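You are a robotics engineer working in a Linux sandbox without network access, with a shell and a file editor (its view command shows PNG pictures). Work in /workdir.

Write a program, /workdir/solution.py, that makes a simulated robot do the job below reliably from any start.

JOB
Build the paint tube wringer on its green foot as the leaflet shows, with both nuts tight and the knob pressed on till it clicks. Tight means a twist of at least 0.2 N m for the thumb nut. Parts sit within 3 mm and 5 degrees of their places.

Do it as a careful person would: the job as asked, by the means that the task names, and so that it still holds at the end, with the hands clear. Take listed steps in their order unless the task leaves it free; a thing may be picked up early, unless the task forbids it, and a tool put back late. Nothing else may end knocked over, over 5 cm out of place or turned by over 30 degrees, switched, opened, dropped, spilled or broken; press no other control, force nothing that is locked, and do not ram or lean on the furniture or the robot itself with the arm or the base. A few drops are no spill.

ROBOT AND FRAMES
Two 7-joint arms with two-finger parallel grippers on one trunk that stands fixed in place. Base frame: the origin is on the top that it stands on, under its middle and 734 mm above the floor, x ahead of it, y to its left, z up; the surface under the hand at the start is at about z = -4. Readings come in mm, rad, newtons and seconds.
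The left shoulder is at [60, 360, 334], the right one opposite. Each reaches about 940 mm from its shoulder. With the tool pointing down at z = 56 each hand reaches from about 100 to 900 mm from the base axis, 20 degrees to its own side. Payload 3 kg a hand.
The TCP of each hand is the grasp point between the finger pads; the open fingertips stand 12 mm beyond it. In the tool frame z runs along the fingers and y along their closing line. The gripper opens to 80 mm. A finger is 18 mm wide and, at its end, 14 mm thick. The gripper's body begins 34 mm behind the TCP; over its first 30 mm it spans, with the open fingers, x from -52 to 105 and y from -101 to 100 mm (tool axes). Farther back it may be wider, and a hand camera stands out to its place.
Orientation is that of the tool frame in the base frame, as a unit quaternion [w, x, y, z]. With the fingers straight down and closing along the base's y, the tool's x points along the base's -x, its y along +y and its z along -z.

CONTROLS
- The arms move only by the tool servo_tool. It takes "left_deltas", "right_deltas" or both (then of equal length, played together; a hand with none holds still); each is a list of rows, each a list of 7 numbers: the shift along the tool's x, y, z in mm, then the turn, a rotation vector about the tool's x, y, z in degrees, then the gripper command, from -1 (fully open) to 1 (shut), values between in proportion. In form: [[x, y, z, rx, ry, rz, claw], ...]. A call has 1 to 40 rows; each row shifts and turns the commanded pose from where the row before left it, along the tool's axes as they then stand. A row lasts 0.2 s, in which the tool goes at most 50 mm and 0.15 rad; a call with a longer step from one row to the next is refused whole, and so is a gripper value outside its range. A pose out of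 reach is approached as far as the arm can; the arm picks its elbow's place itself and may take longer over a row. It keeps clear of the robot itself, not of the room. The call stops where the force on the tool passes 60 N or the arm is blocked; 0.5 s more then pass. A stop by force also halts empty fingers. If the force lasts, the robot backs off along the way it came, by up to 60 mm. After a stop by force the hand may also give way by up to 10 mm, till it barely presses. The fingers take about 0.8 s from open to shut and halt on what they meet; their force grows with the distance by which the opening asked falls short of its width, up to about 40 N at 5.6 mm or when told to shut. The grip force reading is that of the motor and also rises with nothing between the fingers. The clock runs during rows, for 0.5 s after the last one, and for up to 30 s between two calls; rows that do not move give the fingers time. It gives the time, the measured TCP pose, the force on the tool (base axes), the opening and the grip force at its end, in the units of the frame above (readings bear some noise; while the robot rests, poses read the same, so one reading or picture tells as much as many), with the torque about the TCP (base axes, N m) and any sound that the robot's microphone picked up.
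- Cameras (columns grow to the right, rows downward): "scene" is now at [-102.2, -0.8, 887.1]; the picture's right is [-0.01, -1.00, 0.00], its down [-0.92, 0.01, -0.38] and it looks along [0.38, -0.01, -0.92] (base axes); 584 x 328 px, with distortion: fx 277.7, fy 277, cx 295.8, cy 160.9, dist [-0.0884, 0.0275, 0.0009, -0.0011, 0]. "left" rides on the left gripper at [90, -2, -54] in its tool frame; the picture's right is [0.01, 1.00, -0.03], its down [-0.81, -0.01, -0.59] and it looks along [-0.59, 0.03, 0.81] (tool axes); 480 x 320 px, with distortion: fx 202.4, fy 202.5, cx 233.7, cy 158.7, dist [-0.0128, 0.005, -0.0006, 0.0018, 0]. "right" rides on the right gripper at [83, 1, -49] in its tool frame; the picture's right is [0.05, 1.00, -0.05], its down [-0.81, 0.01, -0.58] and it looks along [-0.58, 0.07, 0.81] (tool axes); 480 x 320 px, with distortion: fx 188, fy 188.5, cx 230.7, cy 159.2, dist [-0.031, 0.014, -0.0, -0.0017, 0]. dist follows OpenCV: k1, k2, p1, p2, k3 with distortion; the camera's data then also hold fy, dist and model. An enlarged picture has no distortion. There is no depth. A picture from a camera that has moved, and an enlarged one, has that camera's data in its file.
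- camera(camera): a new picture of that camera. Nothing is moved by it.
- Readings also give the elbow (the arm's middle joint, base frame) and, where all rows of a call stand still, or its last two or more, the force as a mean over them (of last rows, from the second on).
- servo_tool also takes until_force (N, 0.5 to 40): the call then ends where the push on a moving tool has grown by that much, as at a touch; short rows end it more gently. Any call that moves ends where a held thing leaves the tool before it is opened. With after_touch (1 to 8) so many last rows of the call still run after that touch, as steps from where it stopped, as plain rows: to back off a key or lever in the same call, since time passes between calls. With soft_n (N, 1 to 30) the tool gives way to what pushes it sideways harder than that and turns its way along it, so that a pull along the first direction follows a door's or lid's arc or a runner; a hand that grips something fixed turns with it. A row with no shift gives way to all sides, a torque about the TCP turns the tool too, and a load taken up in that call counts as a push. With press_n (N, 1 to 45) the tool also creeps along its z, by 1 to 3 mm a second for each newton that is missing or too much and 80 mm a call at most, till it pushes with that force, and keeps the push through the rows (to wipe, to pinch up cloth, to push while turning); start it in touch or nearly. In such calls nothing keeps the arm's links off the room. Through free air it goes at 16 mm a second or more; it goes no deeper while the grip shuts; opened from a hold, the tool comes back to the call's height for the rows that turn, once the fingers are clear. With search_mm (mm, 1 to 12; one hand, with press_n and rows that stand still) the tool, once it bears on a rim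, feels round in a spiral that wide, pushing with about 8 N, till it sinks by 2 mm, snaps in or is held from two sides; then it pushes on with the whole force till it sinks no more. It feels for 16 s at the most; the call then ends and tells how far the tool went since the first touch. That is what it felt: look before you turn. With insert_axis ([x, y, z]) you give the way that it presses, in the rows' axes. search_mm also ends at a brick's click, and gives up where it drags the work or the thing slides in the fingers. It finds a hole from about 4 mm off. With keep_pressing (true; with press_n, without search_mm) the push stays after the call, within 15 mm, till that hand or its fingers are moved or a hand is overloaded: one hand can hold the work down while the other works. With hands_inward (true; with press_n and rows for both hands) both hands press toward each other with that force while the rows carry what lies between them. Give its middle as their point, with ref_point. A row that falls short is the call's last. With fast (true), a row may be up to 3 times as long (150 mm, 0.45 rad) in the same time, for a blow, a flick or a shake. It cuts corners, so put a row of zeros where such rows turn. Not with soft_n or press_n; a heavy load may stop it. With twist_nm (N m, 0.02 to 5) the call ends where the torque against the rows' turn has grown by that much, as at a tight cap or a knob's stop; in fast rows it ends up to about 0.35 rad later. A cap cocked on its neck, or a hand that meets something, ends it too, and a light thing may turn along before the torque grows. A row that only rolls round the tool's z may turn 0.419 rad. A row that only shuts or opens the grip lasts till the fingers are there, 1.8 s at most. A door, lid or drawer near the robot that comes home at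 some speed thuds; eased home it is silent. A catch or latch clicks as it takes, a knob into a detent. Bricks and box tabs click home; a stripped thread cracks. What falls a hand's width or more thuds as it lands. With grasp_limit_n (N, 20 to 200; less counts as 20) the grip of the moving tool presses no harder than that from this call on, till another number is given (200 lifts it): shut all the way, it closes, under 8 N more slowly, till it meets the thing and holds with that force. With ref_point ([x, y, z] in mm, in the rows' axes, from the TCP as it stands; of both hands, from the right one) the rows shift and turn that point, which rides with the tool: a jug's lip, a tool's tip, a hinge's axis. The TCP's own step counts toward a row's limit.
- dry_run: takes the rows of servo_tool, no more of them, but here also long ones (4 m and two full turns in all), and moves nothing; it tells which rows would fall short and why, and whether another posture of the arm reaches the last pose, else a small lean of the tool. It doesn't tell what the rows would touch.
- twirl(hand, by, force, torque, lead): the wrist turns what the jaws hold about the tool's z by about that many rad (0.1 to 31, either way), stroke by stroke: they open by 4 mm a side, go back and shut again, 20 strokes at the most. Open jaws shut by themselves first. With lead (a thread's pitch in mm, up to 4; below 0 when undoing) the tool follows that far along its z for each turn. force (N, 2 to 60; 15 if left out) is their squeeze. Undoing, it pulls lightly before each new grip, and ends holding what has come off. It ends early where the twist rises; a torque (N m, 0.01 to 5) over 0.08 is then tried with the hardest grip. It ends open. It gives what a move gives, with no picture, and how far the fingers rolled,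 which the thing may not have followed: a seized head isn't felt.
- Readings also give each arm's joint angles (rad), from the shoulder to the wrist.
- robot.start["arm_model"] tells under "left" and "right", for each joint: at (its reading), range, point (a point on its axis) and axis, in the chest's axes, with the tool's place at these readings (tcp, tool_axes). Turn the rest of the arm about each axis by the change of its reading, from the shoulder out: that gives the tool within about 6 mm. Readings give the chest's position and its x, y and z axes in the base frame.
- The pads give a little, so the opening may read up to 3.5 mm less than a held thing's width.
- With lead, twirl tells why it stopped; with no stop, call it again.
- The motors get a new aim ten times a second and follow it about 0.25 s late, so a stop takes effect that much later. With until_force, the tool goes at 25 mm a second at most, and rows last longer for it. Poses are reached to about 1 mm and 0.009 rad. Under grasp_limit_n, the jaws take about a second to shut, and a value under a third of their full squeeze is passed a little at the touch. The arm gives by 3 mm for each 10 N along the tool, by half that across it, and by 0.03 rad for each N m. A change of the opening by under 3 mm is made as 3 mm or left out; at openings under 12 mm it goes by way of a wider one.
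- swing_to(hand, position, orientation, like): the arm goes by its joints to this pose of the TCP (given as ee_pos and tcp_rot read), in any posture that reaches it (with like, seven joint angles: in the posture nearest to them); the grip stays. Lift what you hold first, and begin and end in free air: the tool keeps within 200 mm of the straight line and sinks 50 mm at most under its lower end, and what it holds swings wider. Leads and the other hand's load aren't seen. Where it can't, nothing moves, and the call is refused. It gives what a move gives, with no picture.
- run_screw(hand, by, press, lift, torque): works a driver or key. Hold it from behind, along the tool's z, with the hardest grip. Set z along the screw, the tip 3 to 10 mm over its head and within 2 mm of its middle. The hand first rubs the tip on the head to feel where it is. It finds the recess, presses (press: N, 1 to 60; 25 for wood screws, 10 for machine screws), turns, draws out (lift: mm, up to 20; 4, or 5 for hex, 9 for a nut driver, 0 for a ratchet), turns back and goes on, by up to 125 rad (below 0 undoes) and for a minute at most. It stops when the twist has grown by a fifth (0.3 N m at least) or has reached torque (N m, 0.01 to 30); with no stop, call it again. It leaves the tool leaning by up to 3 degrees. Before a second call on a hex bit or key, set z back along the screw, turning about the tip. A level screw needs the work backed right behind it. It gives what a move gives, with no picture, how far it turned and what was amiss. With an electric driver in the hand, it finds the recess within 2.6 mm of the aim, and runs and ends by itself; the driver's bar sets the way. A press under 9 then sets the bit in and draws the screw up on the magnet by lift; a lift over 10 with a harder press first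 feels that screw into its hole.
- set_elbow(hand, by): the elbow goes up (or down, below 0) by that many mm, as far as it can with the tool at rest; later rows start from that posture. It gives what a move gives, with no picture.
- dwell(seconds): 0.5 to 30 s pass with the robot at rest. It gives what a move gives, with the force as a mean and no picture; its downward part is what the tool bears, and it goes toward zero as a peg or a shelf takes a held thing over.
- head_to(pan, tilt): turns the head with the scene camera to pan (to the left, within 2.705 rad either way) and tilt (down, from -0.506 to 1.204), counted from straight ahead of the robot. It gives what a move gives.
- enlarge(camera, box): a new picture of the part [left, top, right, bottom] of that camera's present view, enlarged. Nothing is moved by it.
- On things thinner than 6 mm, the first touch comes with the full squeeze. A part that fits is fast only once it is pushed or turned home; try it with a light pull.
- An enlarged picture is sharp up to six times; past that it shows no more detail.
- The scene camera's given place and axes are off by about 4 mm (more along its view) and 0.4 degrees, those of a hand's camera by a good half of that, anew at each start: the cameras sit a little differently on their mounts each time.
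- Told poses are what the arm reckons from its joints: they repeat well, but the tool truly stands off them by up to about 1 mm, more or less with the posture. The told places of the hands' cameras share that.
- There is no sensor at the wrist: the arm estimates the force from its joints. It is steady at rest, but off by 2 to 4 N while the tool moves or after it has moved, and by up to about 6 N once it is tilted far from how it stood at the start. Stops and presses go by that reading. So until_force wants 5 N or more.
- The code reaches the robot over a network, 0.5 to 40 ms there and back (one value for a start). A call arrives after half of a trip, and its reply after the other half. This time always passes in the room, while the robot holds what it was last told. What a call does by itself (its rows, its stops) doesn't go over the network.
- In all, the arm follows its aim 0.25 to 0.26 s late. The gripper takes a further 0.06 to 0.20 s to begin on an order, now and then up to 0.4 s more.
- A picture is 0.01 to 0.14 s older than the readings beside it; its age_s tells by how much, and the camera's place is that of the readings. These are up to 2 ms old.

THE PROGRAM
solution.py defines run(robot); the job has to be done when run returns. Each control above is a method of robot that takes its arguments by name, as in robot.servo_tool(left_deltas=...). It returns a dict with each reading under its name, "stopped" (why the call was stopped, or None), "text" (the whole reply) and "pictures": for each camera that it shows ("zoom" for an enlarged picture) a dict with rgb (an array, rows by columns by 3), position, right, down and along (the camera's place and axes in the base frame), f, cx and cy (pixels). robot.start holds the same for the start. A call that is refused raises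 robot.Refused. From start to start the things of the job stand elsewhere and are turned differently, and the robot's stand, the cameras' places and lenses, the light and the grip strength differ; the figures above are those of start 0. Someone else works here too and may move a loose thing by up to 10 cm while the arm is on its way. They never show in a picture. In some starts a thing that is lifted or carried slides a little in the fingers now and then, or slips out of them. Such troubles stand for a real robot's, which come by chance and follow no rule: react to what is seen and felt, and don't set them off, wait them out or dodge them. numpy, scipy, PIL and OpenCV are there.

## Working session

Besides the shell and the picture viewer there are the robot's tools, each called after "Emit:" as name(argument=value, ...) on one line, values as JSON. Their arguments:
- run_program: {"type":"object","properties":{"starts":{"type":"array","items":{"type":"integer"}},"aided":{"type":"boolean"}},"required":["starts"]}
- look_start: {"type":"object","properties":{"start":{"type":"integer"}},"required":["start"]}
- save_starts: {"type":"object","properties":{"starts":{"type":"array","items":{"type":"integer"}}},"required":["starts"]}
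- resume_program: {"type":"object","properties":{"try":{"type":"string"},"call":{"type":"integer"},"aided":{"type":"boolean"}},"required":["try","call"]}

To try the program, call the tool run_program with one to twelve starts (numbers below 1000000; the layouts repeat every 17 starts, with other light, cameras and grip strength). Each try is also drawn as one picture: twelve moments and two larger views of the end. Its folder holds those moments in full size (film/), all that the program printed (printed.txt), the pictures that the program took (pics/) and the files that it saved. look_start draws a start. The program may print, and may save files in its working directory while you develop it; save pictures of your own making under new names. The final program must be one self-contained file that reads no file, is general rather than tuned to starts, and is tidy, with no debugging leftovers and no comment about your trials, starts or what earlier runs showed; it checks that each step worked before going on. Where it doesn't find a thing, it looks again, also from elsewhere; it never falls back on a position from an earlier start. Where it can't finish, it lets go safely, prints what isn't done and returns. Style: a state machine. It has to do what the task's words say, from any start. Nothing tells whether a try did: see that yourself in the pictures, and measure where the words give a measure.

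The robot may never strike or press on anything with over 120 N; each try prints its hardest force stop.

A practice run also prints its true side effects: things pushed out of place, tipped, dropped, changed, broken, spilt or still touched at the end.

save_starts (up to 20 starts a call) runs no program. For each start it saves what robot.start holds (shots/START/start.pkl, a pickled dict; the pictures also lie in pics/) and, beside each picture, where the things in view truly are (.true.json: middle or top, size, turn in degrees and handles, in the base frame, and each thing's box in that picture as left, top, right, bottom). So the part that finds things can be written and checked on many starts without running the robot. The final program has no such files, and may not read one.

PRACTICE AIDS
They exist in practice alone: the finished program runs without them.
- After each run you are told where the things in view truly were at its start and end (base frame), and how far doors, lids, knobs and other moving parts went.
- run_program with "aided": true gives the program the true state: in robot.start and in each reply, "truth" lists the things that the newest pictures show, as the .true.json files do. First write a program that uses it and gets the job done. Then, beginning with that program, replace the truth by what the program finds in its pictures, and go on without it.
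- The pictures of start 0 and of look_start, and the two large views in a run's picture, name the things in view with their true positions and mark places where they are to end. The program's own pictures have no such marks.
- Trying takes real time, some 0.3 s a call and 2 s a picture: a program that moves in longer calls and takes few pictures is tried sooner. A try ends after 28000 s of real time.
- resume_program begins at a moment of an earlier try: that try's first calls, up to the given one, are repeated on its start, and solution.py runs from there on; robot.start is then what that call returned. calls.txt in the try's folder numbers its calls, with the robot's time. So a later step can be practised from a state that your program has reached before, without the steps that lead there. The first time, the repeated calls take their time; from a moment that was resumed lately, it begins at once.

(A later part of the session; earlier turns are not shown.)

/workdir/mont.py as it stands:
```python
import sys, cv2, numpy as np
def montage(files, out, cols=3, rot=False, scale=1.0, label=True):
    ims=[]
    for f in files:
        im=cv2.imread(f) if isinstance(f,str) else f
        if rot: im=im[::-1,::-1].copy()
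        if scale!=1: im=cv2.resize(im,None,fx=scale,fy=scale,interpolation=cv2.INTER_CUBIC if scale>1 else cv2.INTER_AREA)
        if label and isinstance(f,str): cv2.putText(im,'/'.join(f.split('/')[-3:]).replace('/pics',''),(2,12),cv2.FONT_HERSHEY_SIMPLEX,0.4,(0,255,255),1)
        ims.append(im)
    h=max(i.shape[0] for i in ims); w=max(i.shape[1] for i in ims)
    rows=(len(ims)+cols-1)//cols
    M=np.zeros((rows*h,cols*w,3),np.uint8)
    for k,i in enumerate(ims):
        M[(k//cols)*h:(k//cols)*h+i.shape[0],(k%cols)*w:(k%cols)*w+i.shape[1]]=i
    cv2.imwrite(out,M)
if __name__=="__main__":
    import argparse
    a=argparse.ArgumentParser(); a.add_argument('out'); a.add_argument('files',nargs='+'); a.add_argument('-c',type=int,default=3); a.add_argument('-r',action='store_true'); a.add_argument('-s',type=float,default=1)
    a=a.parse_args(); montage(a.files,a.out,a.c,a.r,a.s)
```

Emit:
run_program(starts=[0])

```text
start 0: the program ran to its end; ended at 118 s after 115 calls; force stops 0; side effects: none; picture: runs/007_start0/film.png
truly, at the start (base frame, mm): brass saddle middle [399.0, -136.0, 11.0], turned -42.0 degrees; brass saddle middle [80.0, 152.0, 11.0], turned 47.0 degrees; spacer block middle [303.0, 283.0, 11.0], turned 25.0 degrees; spacer block middle [251.0, -183.0, 11.0], turned -107.0 degrees; top block middle [287.0, 101.0, 6.0], turned 166.0 degrees; top block middle [422.0, -2.0, 6.0], turned 58.0 degrees; drive roller middle [386.0, 268.0, 17.0], turned 153.0 degrees; top roller middle [449.0, 251.0, 17.0], turned -27.0 degrees; bridge plate middle [432.0, -255.0, 18.0], turned -89.0 degrees; thumb nut middle [127.0, -212.0, 3.0], turned -162.0 degrees; thumb nut middle [270.0, -281.0, 3.0], turned -48.0 degrees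; winding knob middle [401.0, -366.0, 24.0], turned 29.0 degrees; leaflet middle [616.0, 30.0, 129.0], turned -91.0 degrees; roller board middle [419.0, 266.0, 2.0], turned -117.0 degrees; bridge board middle [402.0, -292.0, 5.0], turned -89.0 degrees
truly, at the end (base frame, mm): brass saddle middle [399.0, -136.0, 11.0], turned -42.0 degrees; brass saddle middle [80.0, 152.0, 11.0], turned 47.0 degrees; spacer block middle [303.0, 283.0, 11.0], turned 25.0 degrees; spacer block middle [251.0, -183.0, 11.0], turned -107.0 degrees; top block middle [287.0, 101.0, 6.0], turned 166.0 degrees; top block middle [422.0, -2.0, 6.0], turned 58.0 degrees; drive roller middle [386.0, 268.0, 17.0], turned 153.0 degrees; top roller middle [449.0, 251.0, 17.0], turned -27.0 degrees; bridge plate middle [432.0, -255.0, 18.0], turned -89.0 degrees; thumb nut middle [270.0, -281.0, 3.0], turned -48.0 degrees; winding knob middle [401.0, -366.0, 24.0], turned 29.0 degrees; roller board middle [419.0, 266.0, 2.0], turned -117.0 degrees; leaflet middle [616.0, 30.0, 129.0], turned -91.0 degrees; bridge board middle [402.0, -292.0, 5.0], turned -89.0 degrees; steel cup middle [315.0, 528.0, 11.0], turned -86.0 degrees; head rail middle [478.0, 613.0, 3.0], turned 4.0 degrees
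2.99] [0.11 4.24 0.11] None t 77.3 q [-0.391, -1.115, 1.611, 3.032, 1.539, 1.185, -0.264] F [0.5, -0.7, -0.5] real 0.7 []
snap right spacer real 0.3
move right [ 258.7 -196.3   91.6] err [-0.04  0.05  0.71] [-0.28 -0.2   0.17] None t 81.1 q [-0.34, -1.117, 1.627, 3.023, 1.564, 1.112, -1.484] F [1.1, 2.1, -1.7] real 1.2 []
snap right spacer real 0.3
move right [ 282.2 -194.3   86. ] err [-0.1   0.41  0.46] [0.28 0.13 0.16] None t 85.3 q [-0.998, -0.916, 1.689, 2.695, 1.133, 1.428, -0.36] F [0.9, -0.2, -2.3] real 1.4 []
snap right spacer real 0.3
move right [ 350 -350  300] err [ 1.4  0.3 -1.1] [0.   0.23 0.11] None t 88.3 q [-0.899, -1.194, 0.836, 2.805, 0.77, 1.433, -0.651] F [2.1, 0.6, -1.3] real 0.8 []
move left [259.  102.2 113.9] err [-0.76  0.    0.74] [0.13 0.1  0.11] None t 90.8 q [0.031, -0.239, 1.042, 2.932, 0.565, 0.389, 0.286] F [-1.3, -1.3, -0.2] real 1.1 []
snap left top real 0.3
move left [281.4 128.5 113.9] err [ 0.02  0.2  -0.36] [ 0.08 -0.08 -0.32] None t 94.7 q [0.223, -0.187, 0.691, 2.965, 0.351, 0.34, -1.004] F [-1.3, -0.4, -1.3] real 1.2 []
snap left top real 0.3
move left [253.2 132.5 107.4] err [-0.05 -0.38  0.05] [0.07 0.23 0.25] None t 97.7 q [0.178, -0.209, 1.026, 3.032, 1.148, 0.136, -0.794] F [-0.7, -2.0, -0.4] real 0.8 []
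snap left top real 0.2
move left [375.1 268.3 100.7] err [0.75 0.61 0.94] [ 0.08 -0.14  0.04] None t 100.2 q [-0.672, -0.143, 1.075, 2.932, 0.429, 0.302, -0.483] F [-1.1, -2.3, -0.5] real 0.7 []
snap left drive real 0.3
move left [413.6 248.7  94.3] err [ 0.11 -0.8  -0.15] [ 0.06  0.03 -0.08] None t 102.7 q [-0.686, 0.424, 0.984, 2.428, -0.468, 1.08, 0.229] F [-1.8, -0.5, 1.1] real 0.7 []
snap left drive real 0.4
move left [385.7 257.1 100.7] err [0.09 0.75 0.34] [ 0.14  0.22 -0.07] None t 107.0 q [-0.778, -0.106, 1.171, 2.896, 0.326, 0.305, 1.175] F [-0.3, -1.0, 0.5] real 1.3 []
snap left drive real 0.3
snap left shaft real 0.2
move left [438.1 251.3 100.7] err [ 0.25 -0.09 -0.26] [-0.08  0.14  0.07] None t 111.4 q [-0.885, 0.161, 1.077, 2.73, -0.401, 0.365, 0.096] F [-0.4, -1.1, 0.5] real 1.3 []
snap left roller real 0.2
move left [457.7 241.3 100.3] err [-0.04 -0.21  0.26] [ 0.05 -0.   -0.07] None t 113.7 q [-0.705, 0.33, 0.962, 2.48, -0.463, 0.791, 0.173] F [-1.8, -1.5, 1.0] real 0.6 []
snap left roller real 0.2
move left [443.3 241.7 100.7] err [0.17 0.36 0.24] [-0.19 -0.17 -0.12] None t 117.0 q [-0.595, 0.124, 0.836, 2.717, -0.264, 0.349, 1.059] F [-1.6, -2.1, -0.8] real 1.1 []
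snap left roller real 0.4
```

```bash
cd /workdir; P=runs/007_start0/pics; python3 mont.py /tmp/a.png $(ls $P/*.png | tail -n +22 | head -15) -c 4;  python3 mont.py /tmp/b.png $(ls $P/*.png | tail -n +37) $(ls $P/*.png | sed -n '5p;6p;11p') -c 4
```

```text
(no output)
```

View /tmp/a.png

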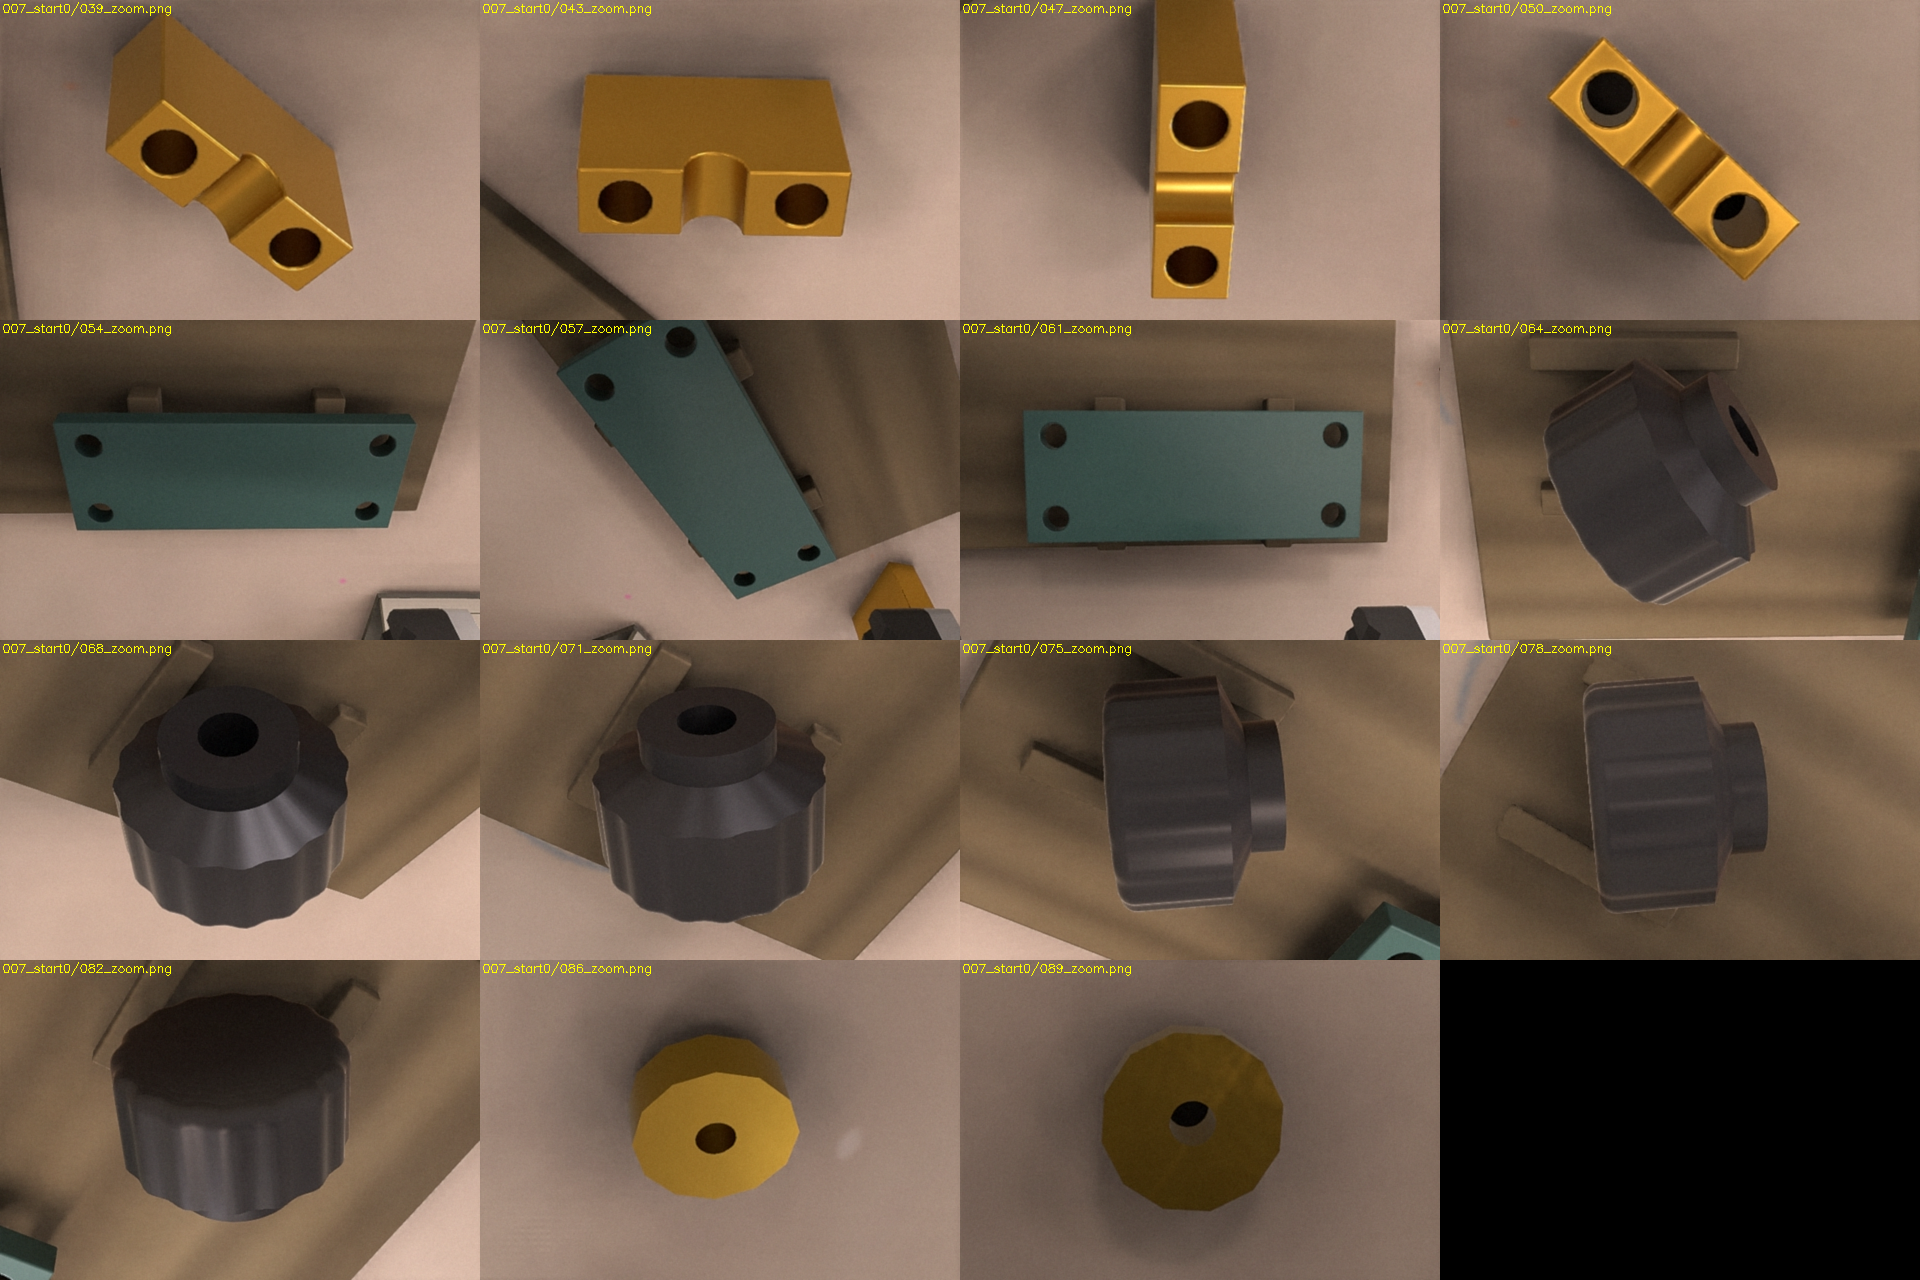

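View /tmp/b.png

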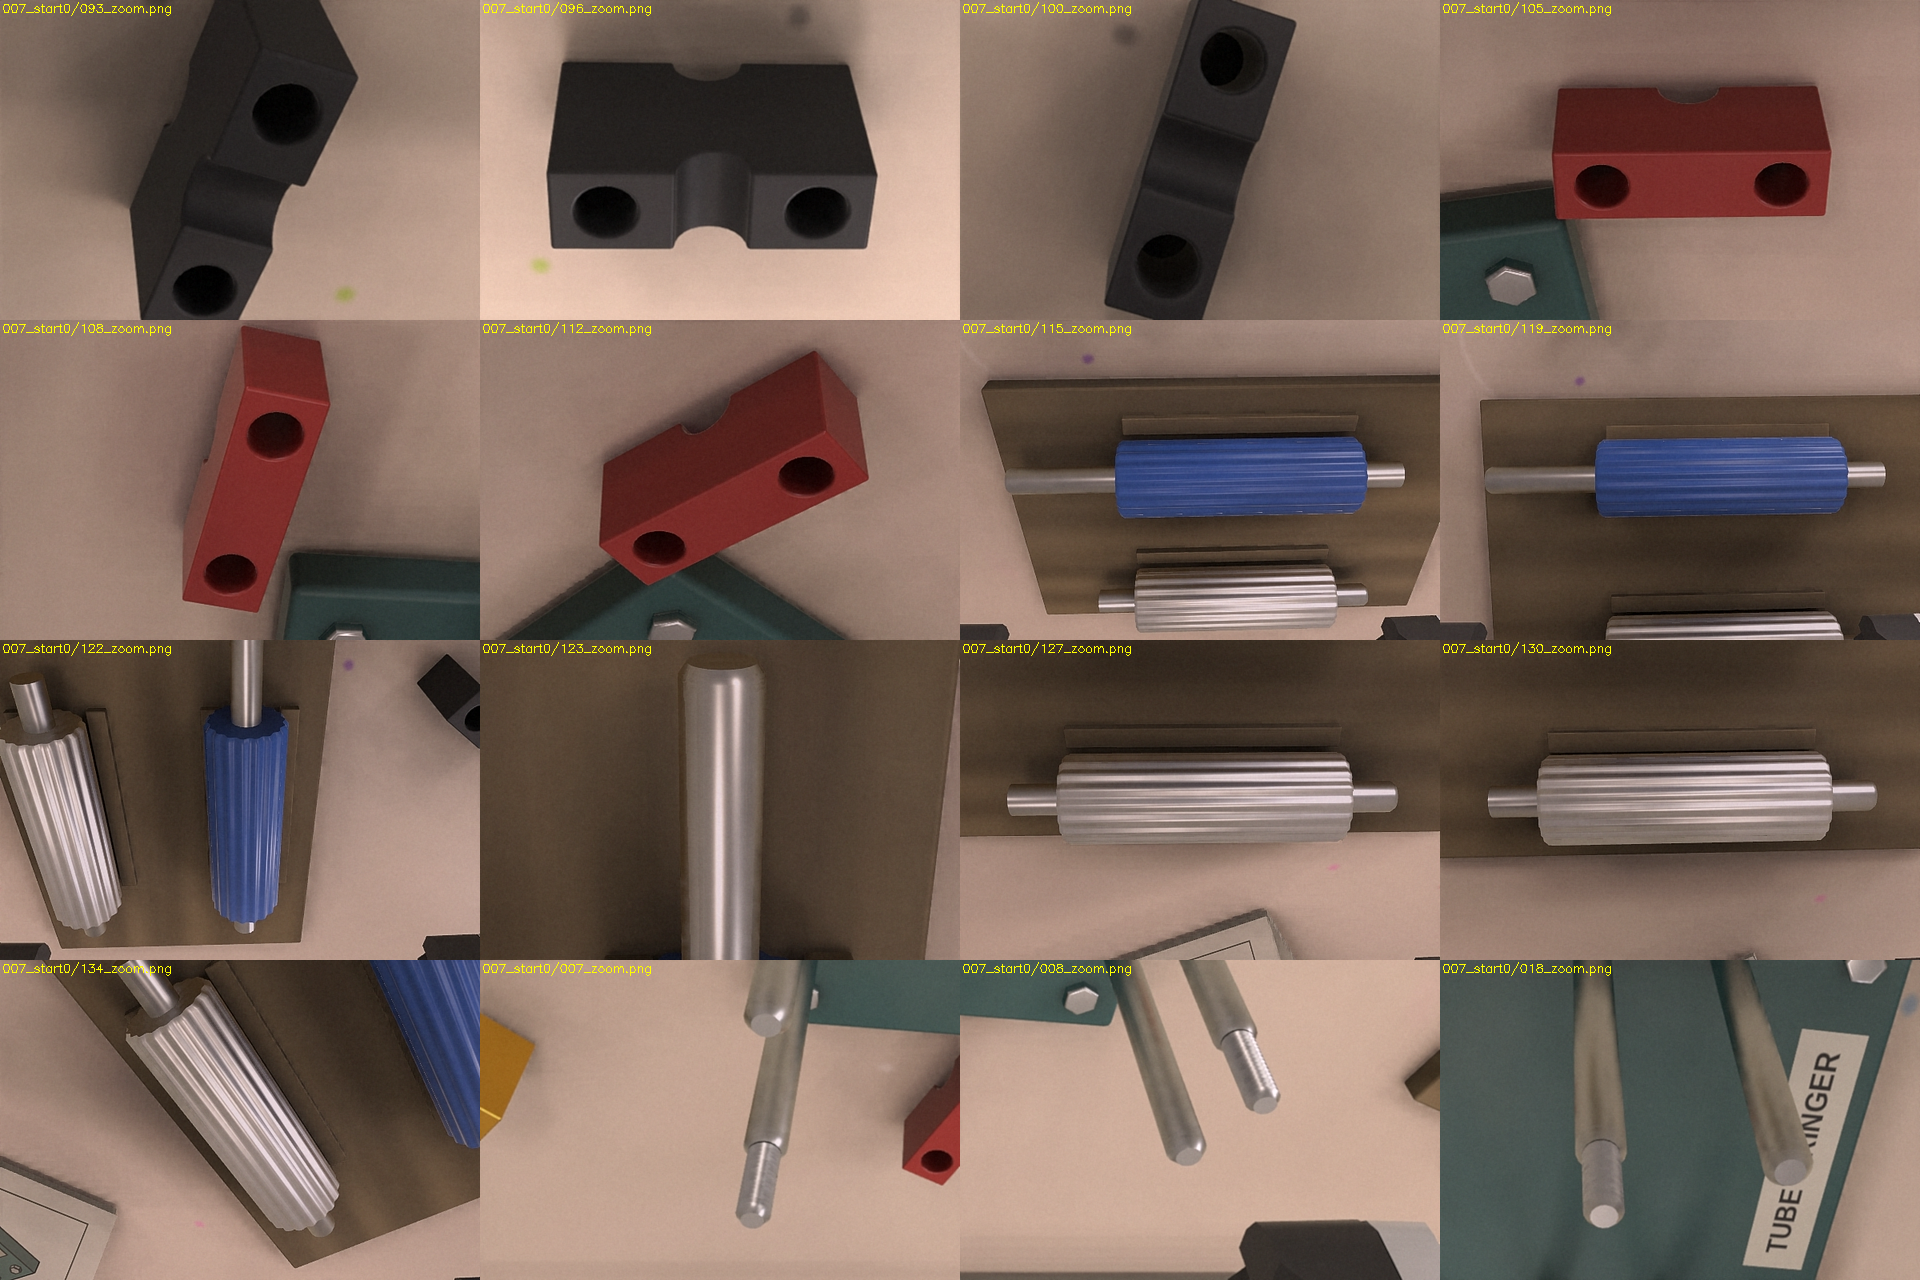

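```bash
cd /workdir
cat > /tmp/g.py <<'EOF'
import pickle,numpy as np,cv2,sys
sys.path.insert(0,'/workdir')
from mont import montage
L=pickle.load(open('runs/007_start0/log.pkl','rb'))
print([(i,e['tag']) for i,e in enumerate(L)])
ims=[]
for i in (0,6,9,12):
    im=cv2.resize(L[i]['pic']['rgb'][...,::-1],None,fx=2,fy=2,interpolation=cv2.INTER_CUBIC); ims.append(im)
montage(ims,'/tmp/a.png',2)
EOF
python3 /tmp/g.py
```

```text
[(0, 'foot'), (1, 'tips'), (2, 'tips'), (3, 'foot'), (4, 'tips'), (5, 'tips'), (6, 'foot'), (7, 'tips'), (8, 'tips'), (9, 'foot'), (10, 'tips'), (11, 'tips'), (12, 'foot'), (13, 'tips'), (14, 'tips'), (15, 'foot'), (16, 'tips'), (17, 'tips'), (18, 'saddle'), (19, 'saddle'), (20, 'saddle'), (21, 'saddle'), (22, 'plate'), (23, 'plate'), (24, 'plate'), (25, 'knob'), (26, 'knob'), (27, 'knob'), (28, 'knob'), (29, 'knob'), (30, 'knob'), (31, 'nut'), (32, 'nut'), (33, 'spacer'), (34, 'spacer'), (35, 'spacer'), (36, 'top'), (37, 'top'), (38, 'top'), (39, 'drive'), (40, 'drive'), (41, 'drive'), (42, 'shaft'), (43, 'roller'), (44, 'roller'), (45, 'roller')]
```

View /tmp/a.png

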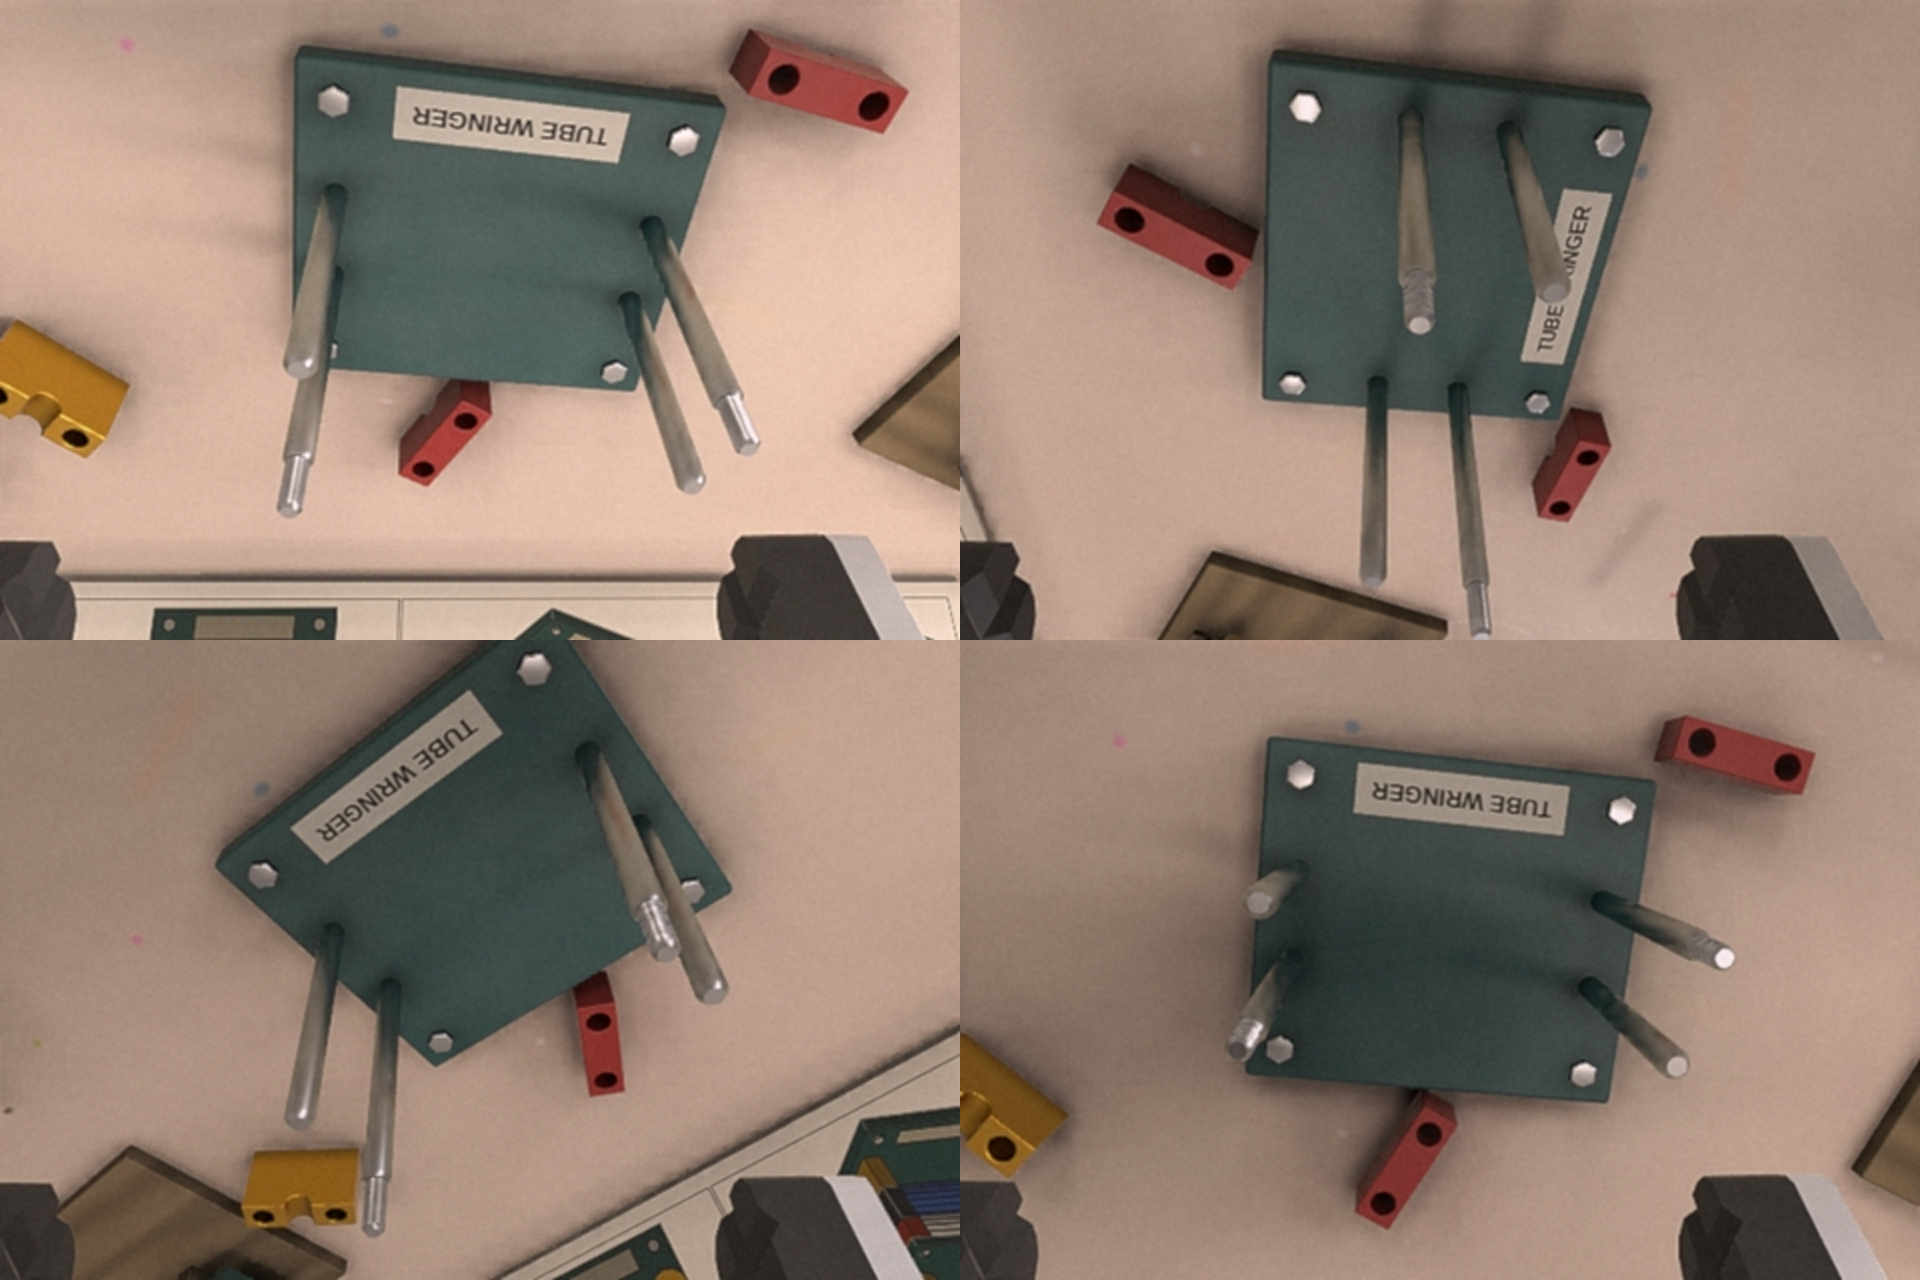

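```bash
cd /workdir; cat > /tmp/g.py <<'EOF'
import pickle,numpy as np,cv2,sys
from scipy.optimize import least_squares
from scipy.spatial.transform import Rotation as Rot
np.set_printoptions(precision=2,suppress=True)
L=pickle.load(open('runs/007_start0/log.pkl','rb'))
O={0:((0,0),dict(lFR=(396,86),lFL=(630,113),lBL=(619,163),lBR=(393,139),pFR=(295,56),pFL=(725,106),pBL=(637,391),tFL=(750,448),tBL=(693,485),tFR=(301,370),tBR=(290,511))),
6:((960,0),dict(lFR=(1613,194),lFL=(1563,365),lBL=(1521,361),lBR=(1563,189),pFR=(1652,104),pBR=(1270,61),pBL=(1262,399),pFL=(1561,421),tFR=(1554,292),tBR=(1420,325),tBL=(1373,580))),
9:((0,640),dict(lFR=(291,828),lFL=(471,690),lBL=(502,732),lBR=(326,864),pFR=(216,865),pBR=(436,1066),pBL=(732,888),tFR=(302,1122),tBR=(374,1231),tFL=(667,953),tBL=(715,995))),
12:((960,640),dict(lFR=(1358,762),lFL=(1569,786),lBL=(1564,835),lBR=(1354,813),pFR=(1268,737),pFL=(1656,782),pBL=(1608,1103),pBR=(1246,1073),tFR=(1257,904),tBR=(1239,1049),tFL=(1724,958),tBL=(1677,1067)))}
names=sorted(O[12][1])
def res(x):
    r=[]
    for i,(o,d) in O.items():
        p=L[i]['pic'];R=np.array([p['right'],p['down'],p['along']]).T;c=p['position']+R@x[:3];R=R@Rot.from_rotvec(np.radians(x[3:6])).as_matrix()
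        for n,uv in d.items():
            k=names.index(n);v=R.T@(x[6+3*k:9+3*k]-c)
            r+=[p['f']*v[0]/v[2]+p['cx']-((uv[0]-o[0]+.5)/2-.5),p['f']*v[1]/v[2]+p['cy']-((uv[1]-o[1]+.5)/2-.5)]
    return np.r_[np.array(r)/.5,x[:3]/2,x[3:6]/.2]
s=least_squares(res,np.r_[np.zeros(6),np.tile([345,5,20],len(names))])
print(s.x[:6],np.std(s.fun[:-6])*.5)
P=dict(zip(names,s.x[6:].reshape(-1,3)))
c=np.mean([P[n] for n in names if n[0]=='p'],0);y=P['pFL']+P['pBL']-P['pFR']-P['pBR'];y/=np.linalg.norm(y);x=P['pBL']+P['pBR']-P['pFR']-P['pFL'];z=np.cross(x,y);z/=np.linalg.norm(z);x=np.cross(y,z)
print(c,x,y,z*57.3)
for n in names: print(n,np.array([x,y,z])@(P[n]-c)/(136.3/145))
EOF
python3 /tmp/g.py
```

```text
[ 1.9   1.11  0.05 -0.23 -0.27 -0.03] 0.38425702783426857
[343.15  10.76   7.03] [ 1.   -0.09 -0.  ] [0.09 1.   0.  ] [ 0.05 -0.15 57.3 ]
lBL [-35.98  35.21   1.8 ]
lBR [-35.69 -34.89   2.01]
lFL [-51.79  35.1    1.66]
lFR [-51.95 -34.99   1.8 ]
pBL [57.1  64.74 -0.57]
pBR [ 56.62 -64.09   0.57]
pFL [-57.1   63.74   0.57]
pFR [-56.62 -64.39  -0.57]
tBL [15.22 51.68 87.84]
tBR [ 14.75 -50.88 104.51]
tFL [-15.1   51.57 104.38]
tFR [-14.67 -51.02  88.27]
```

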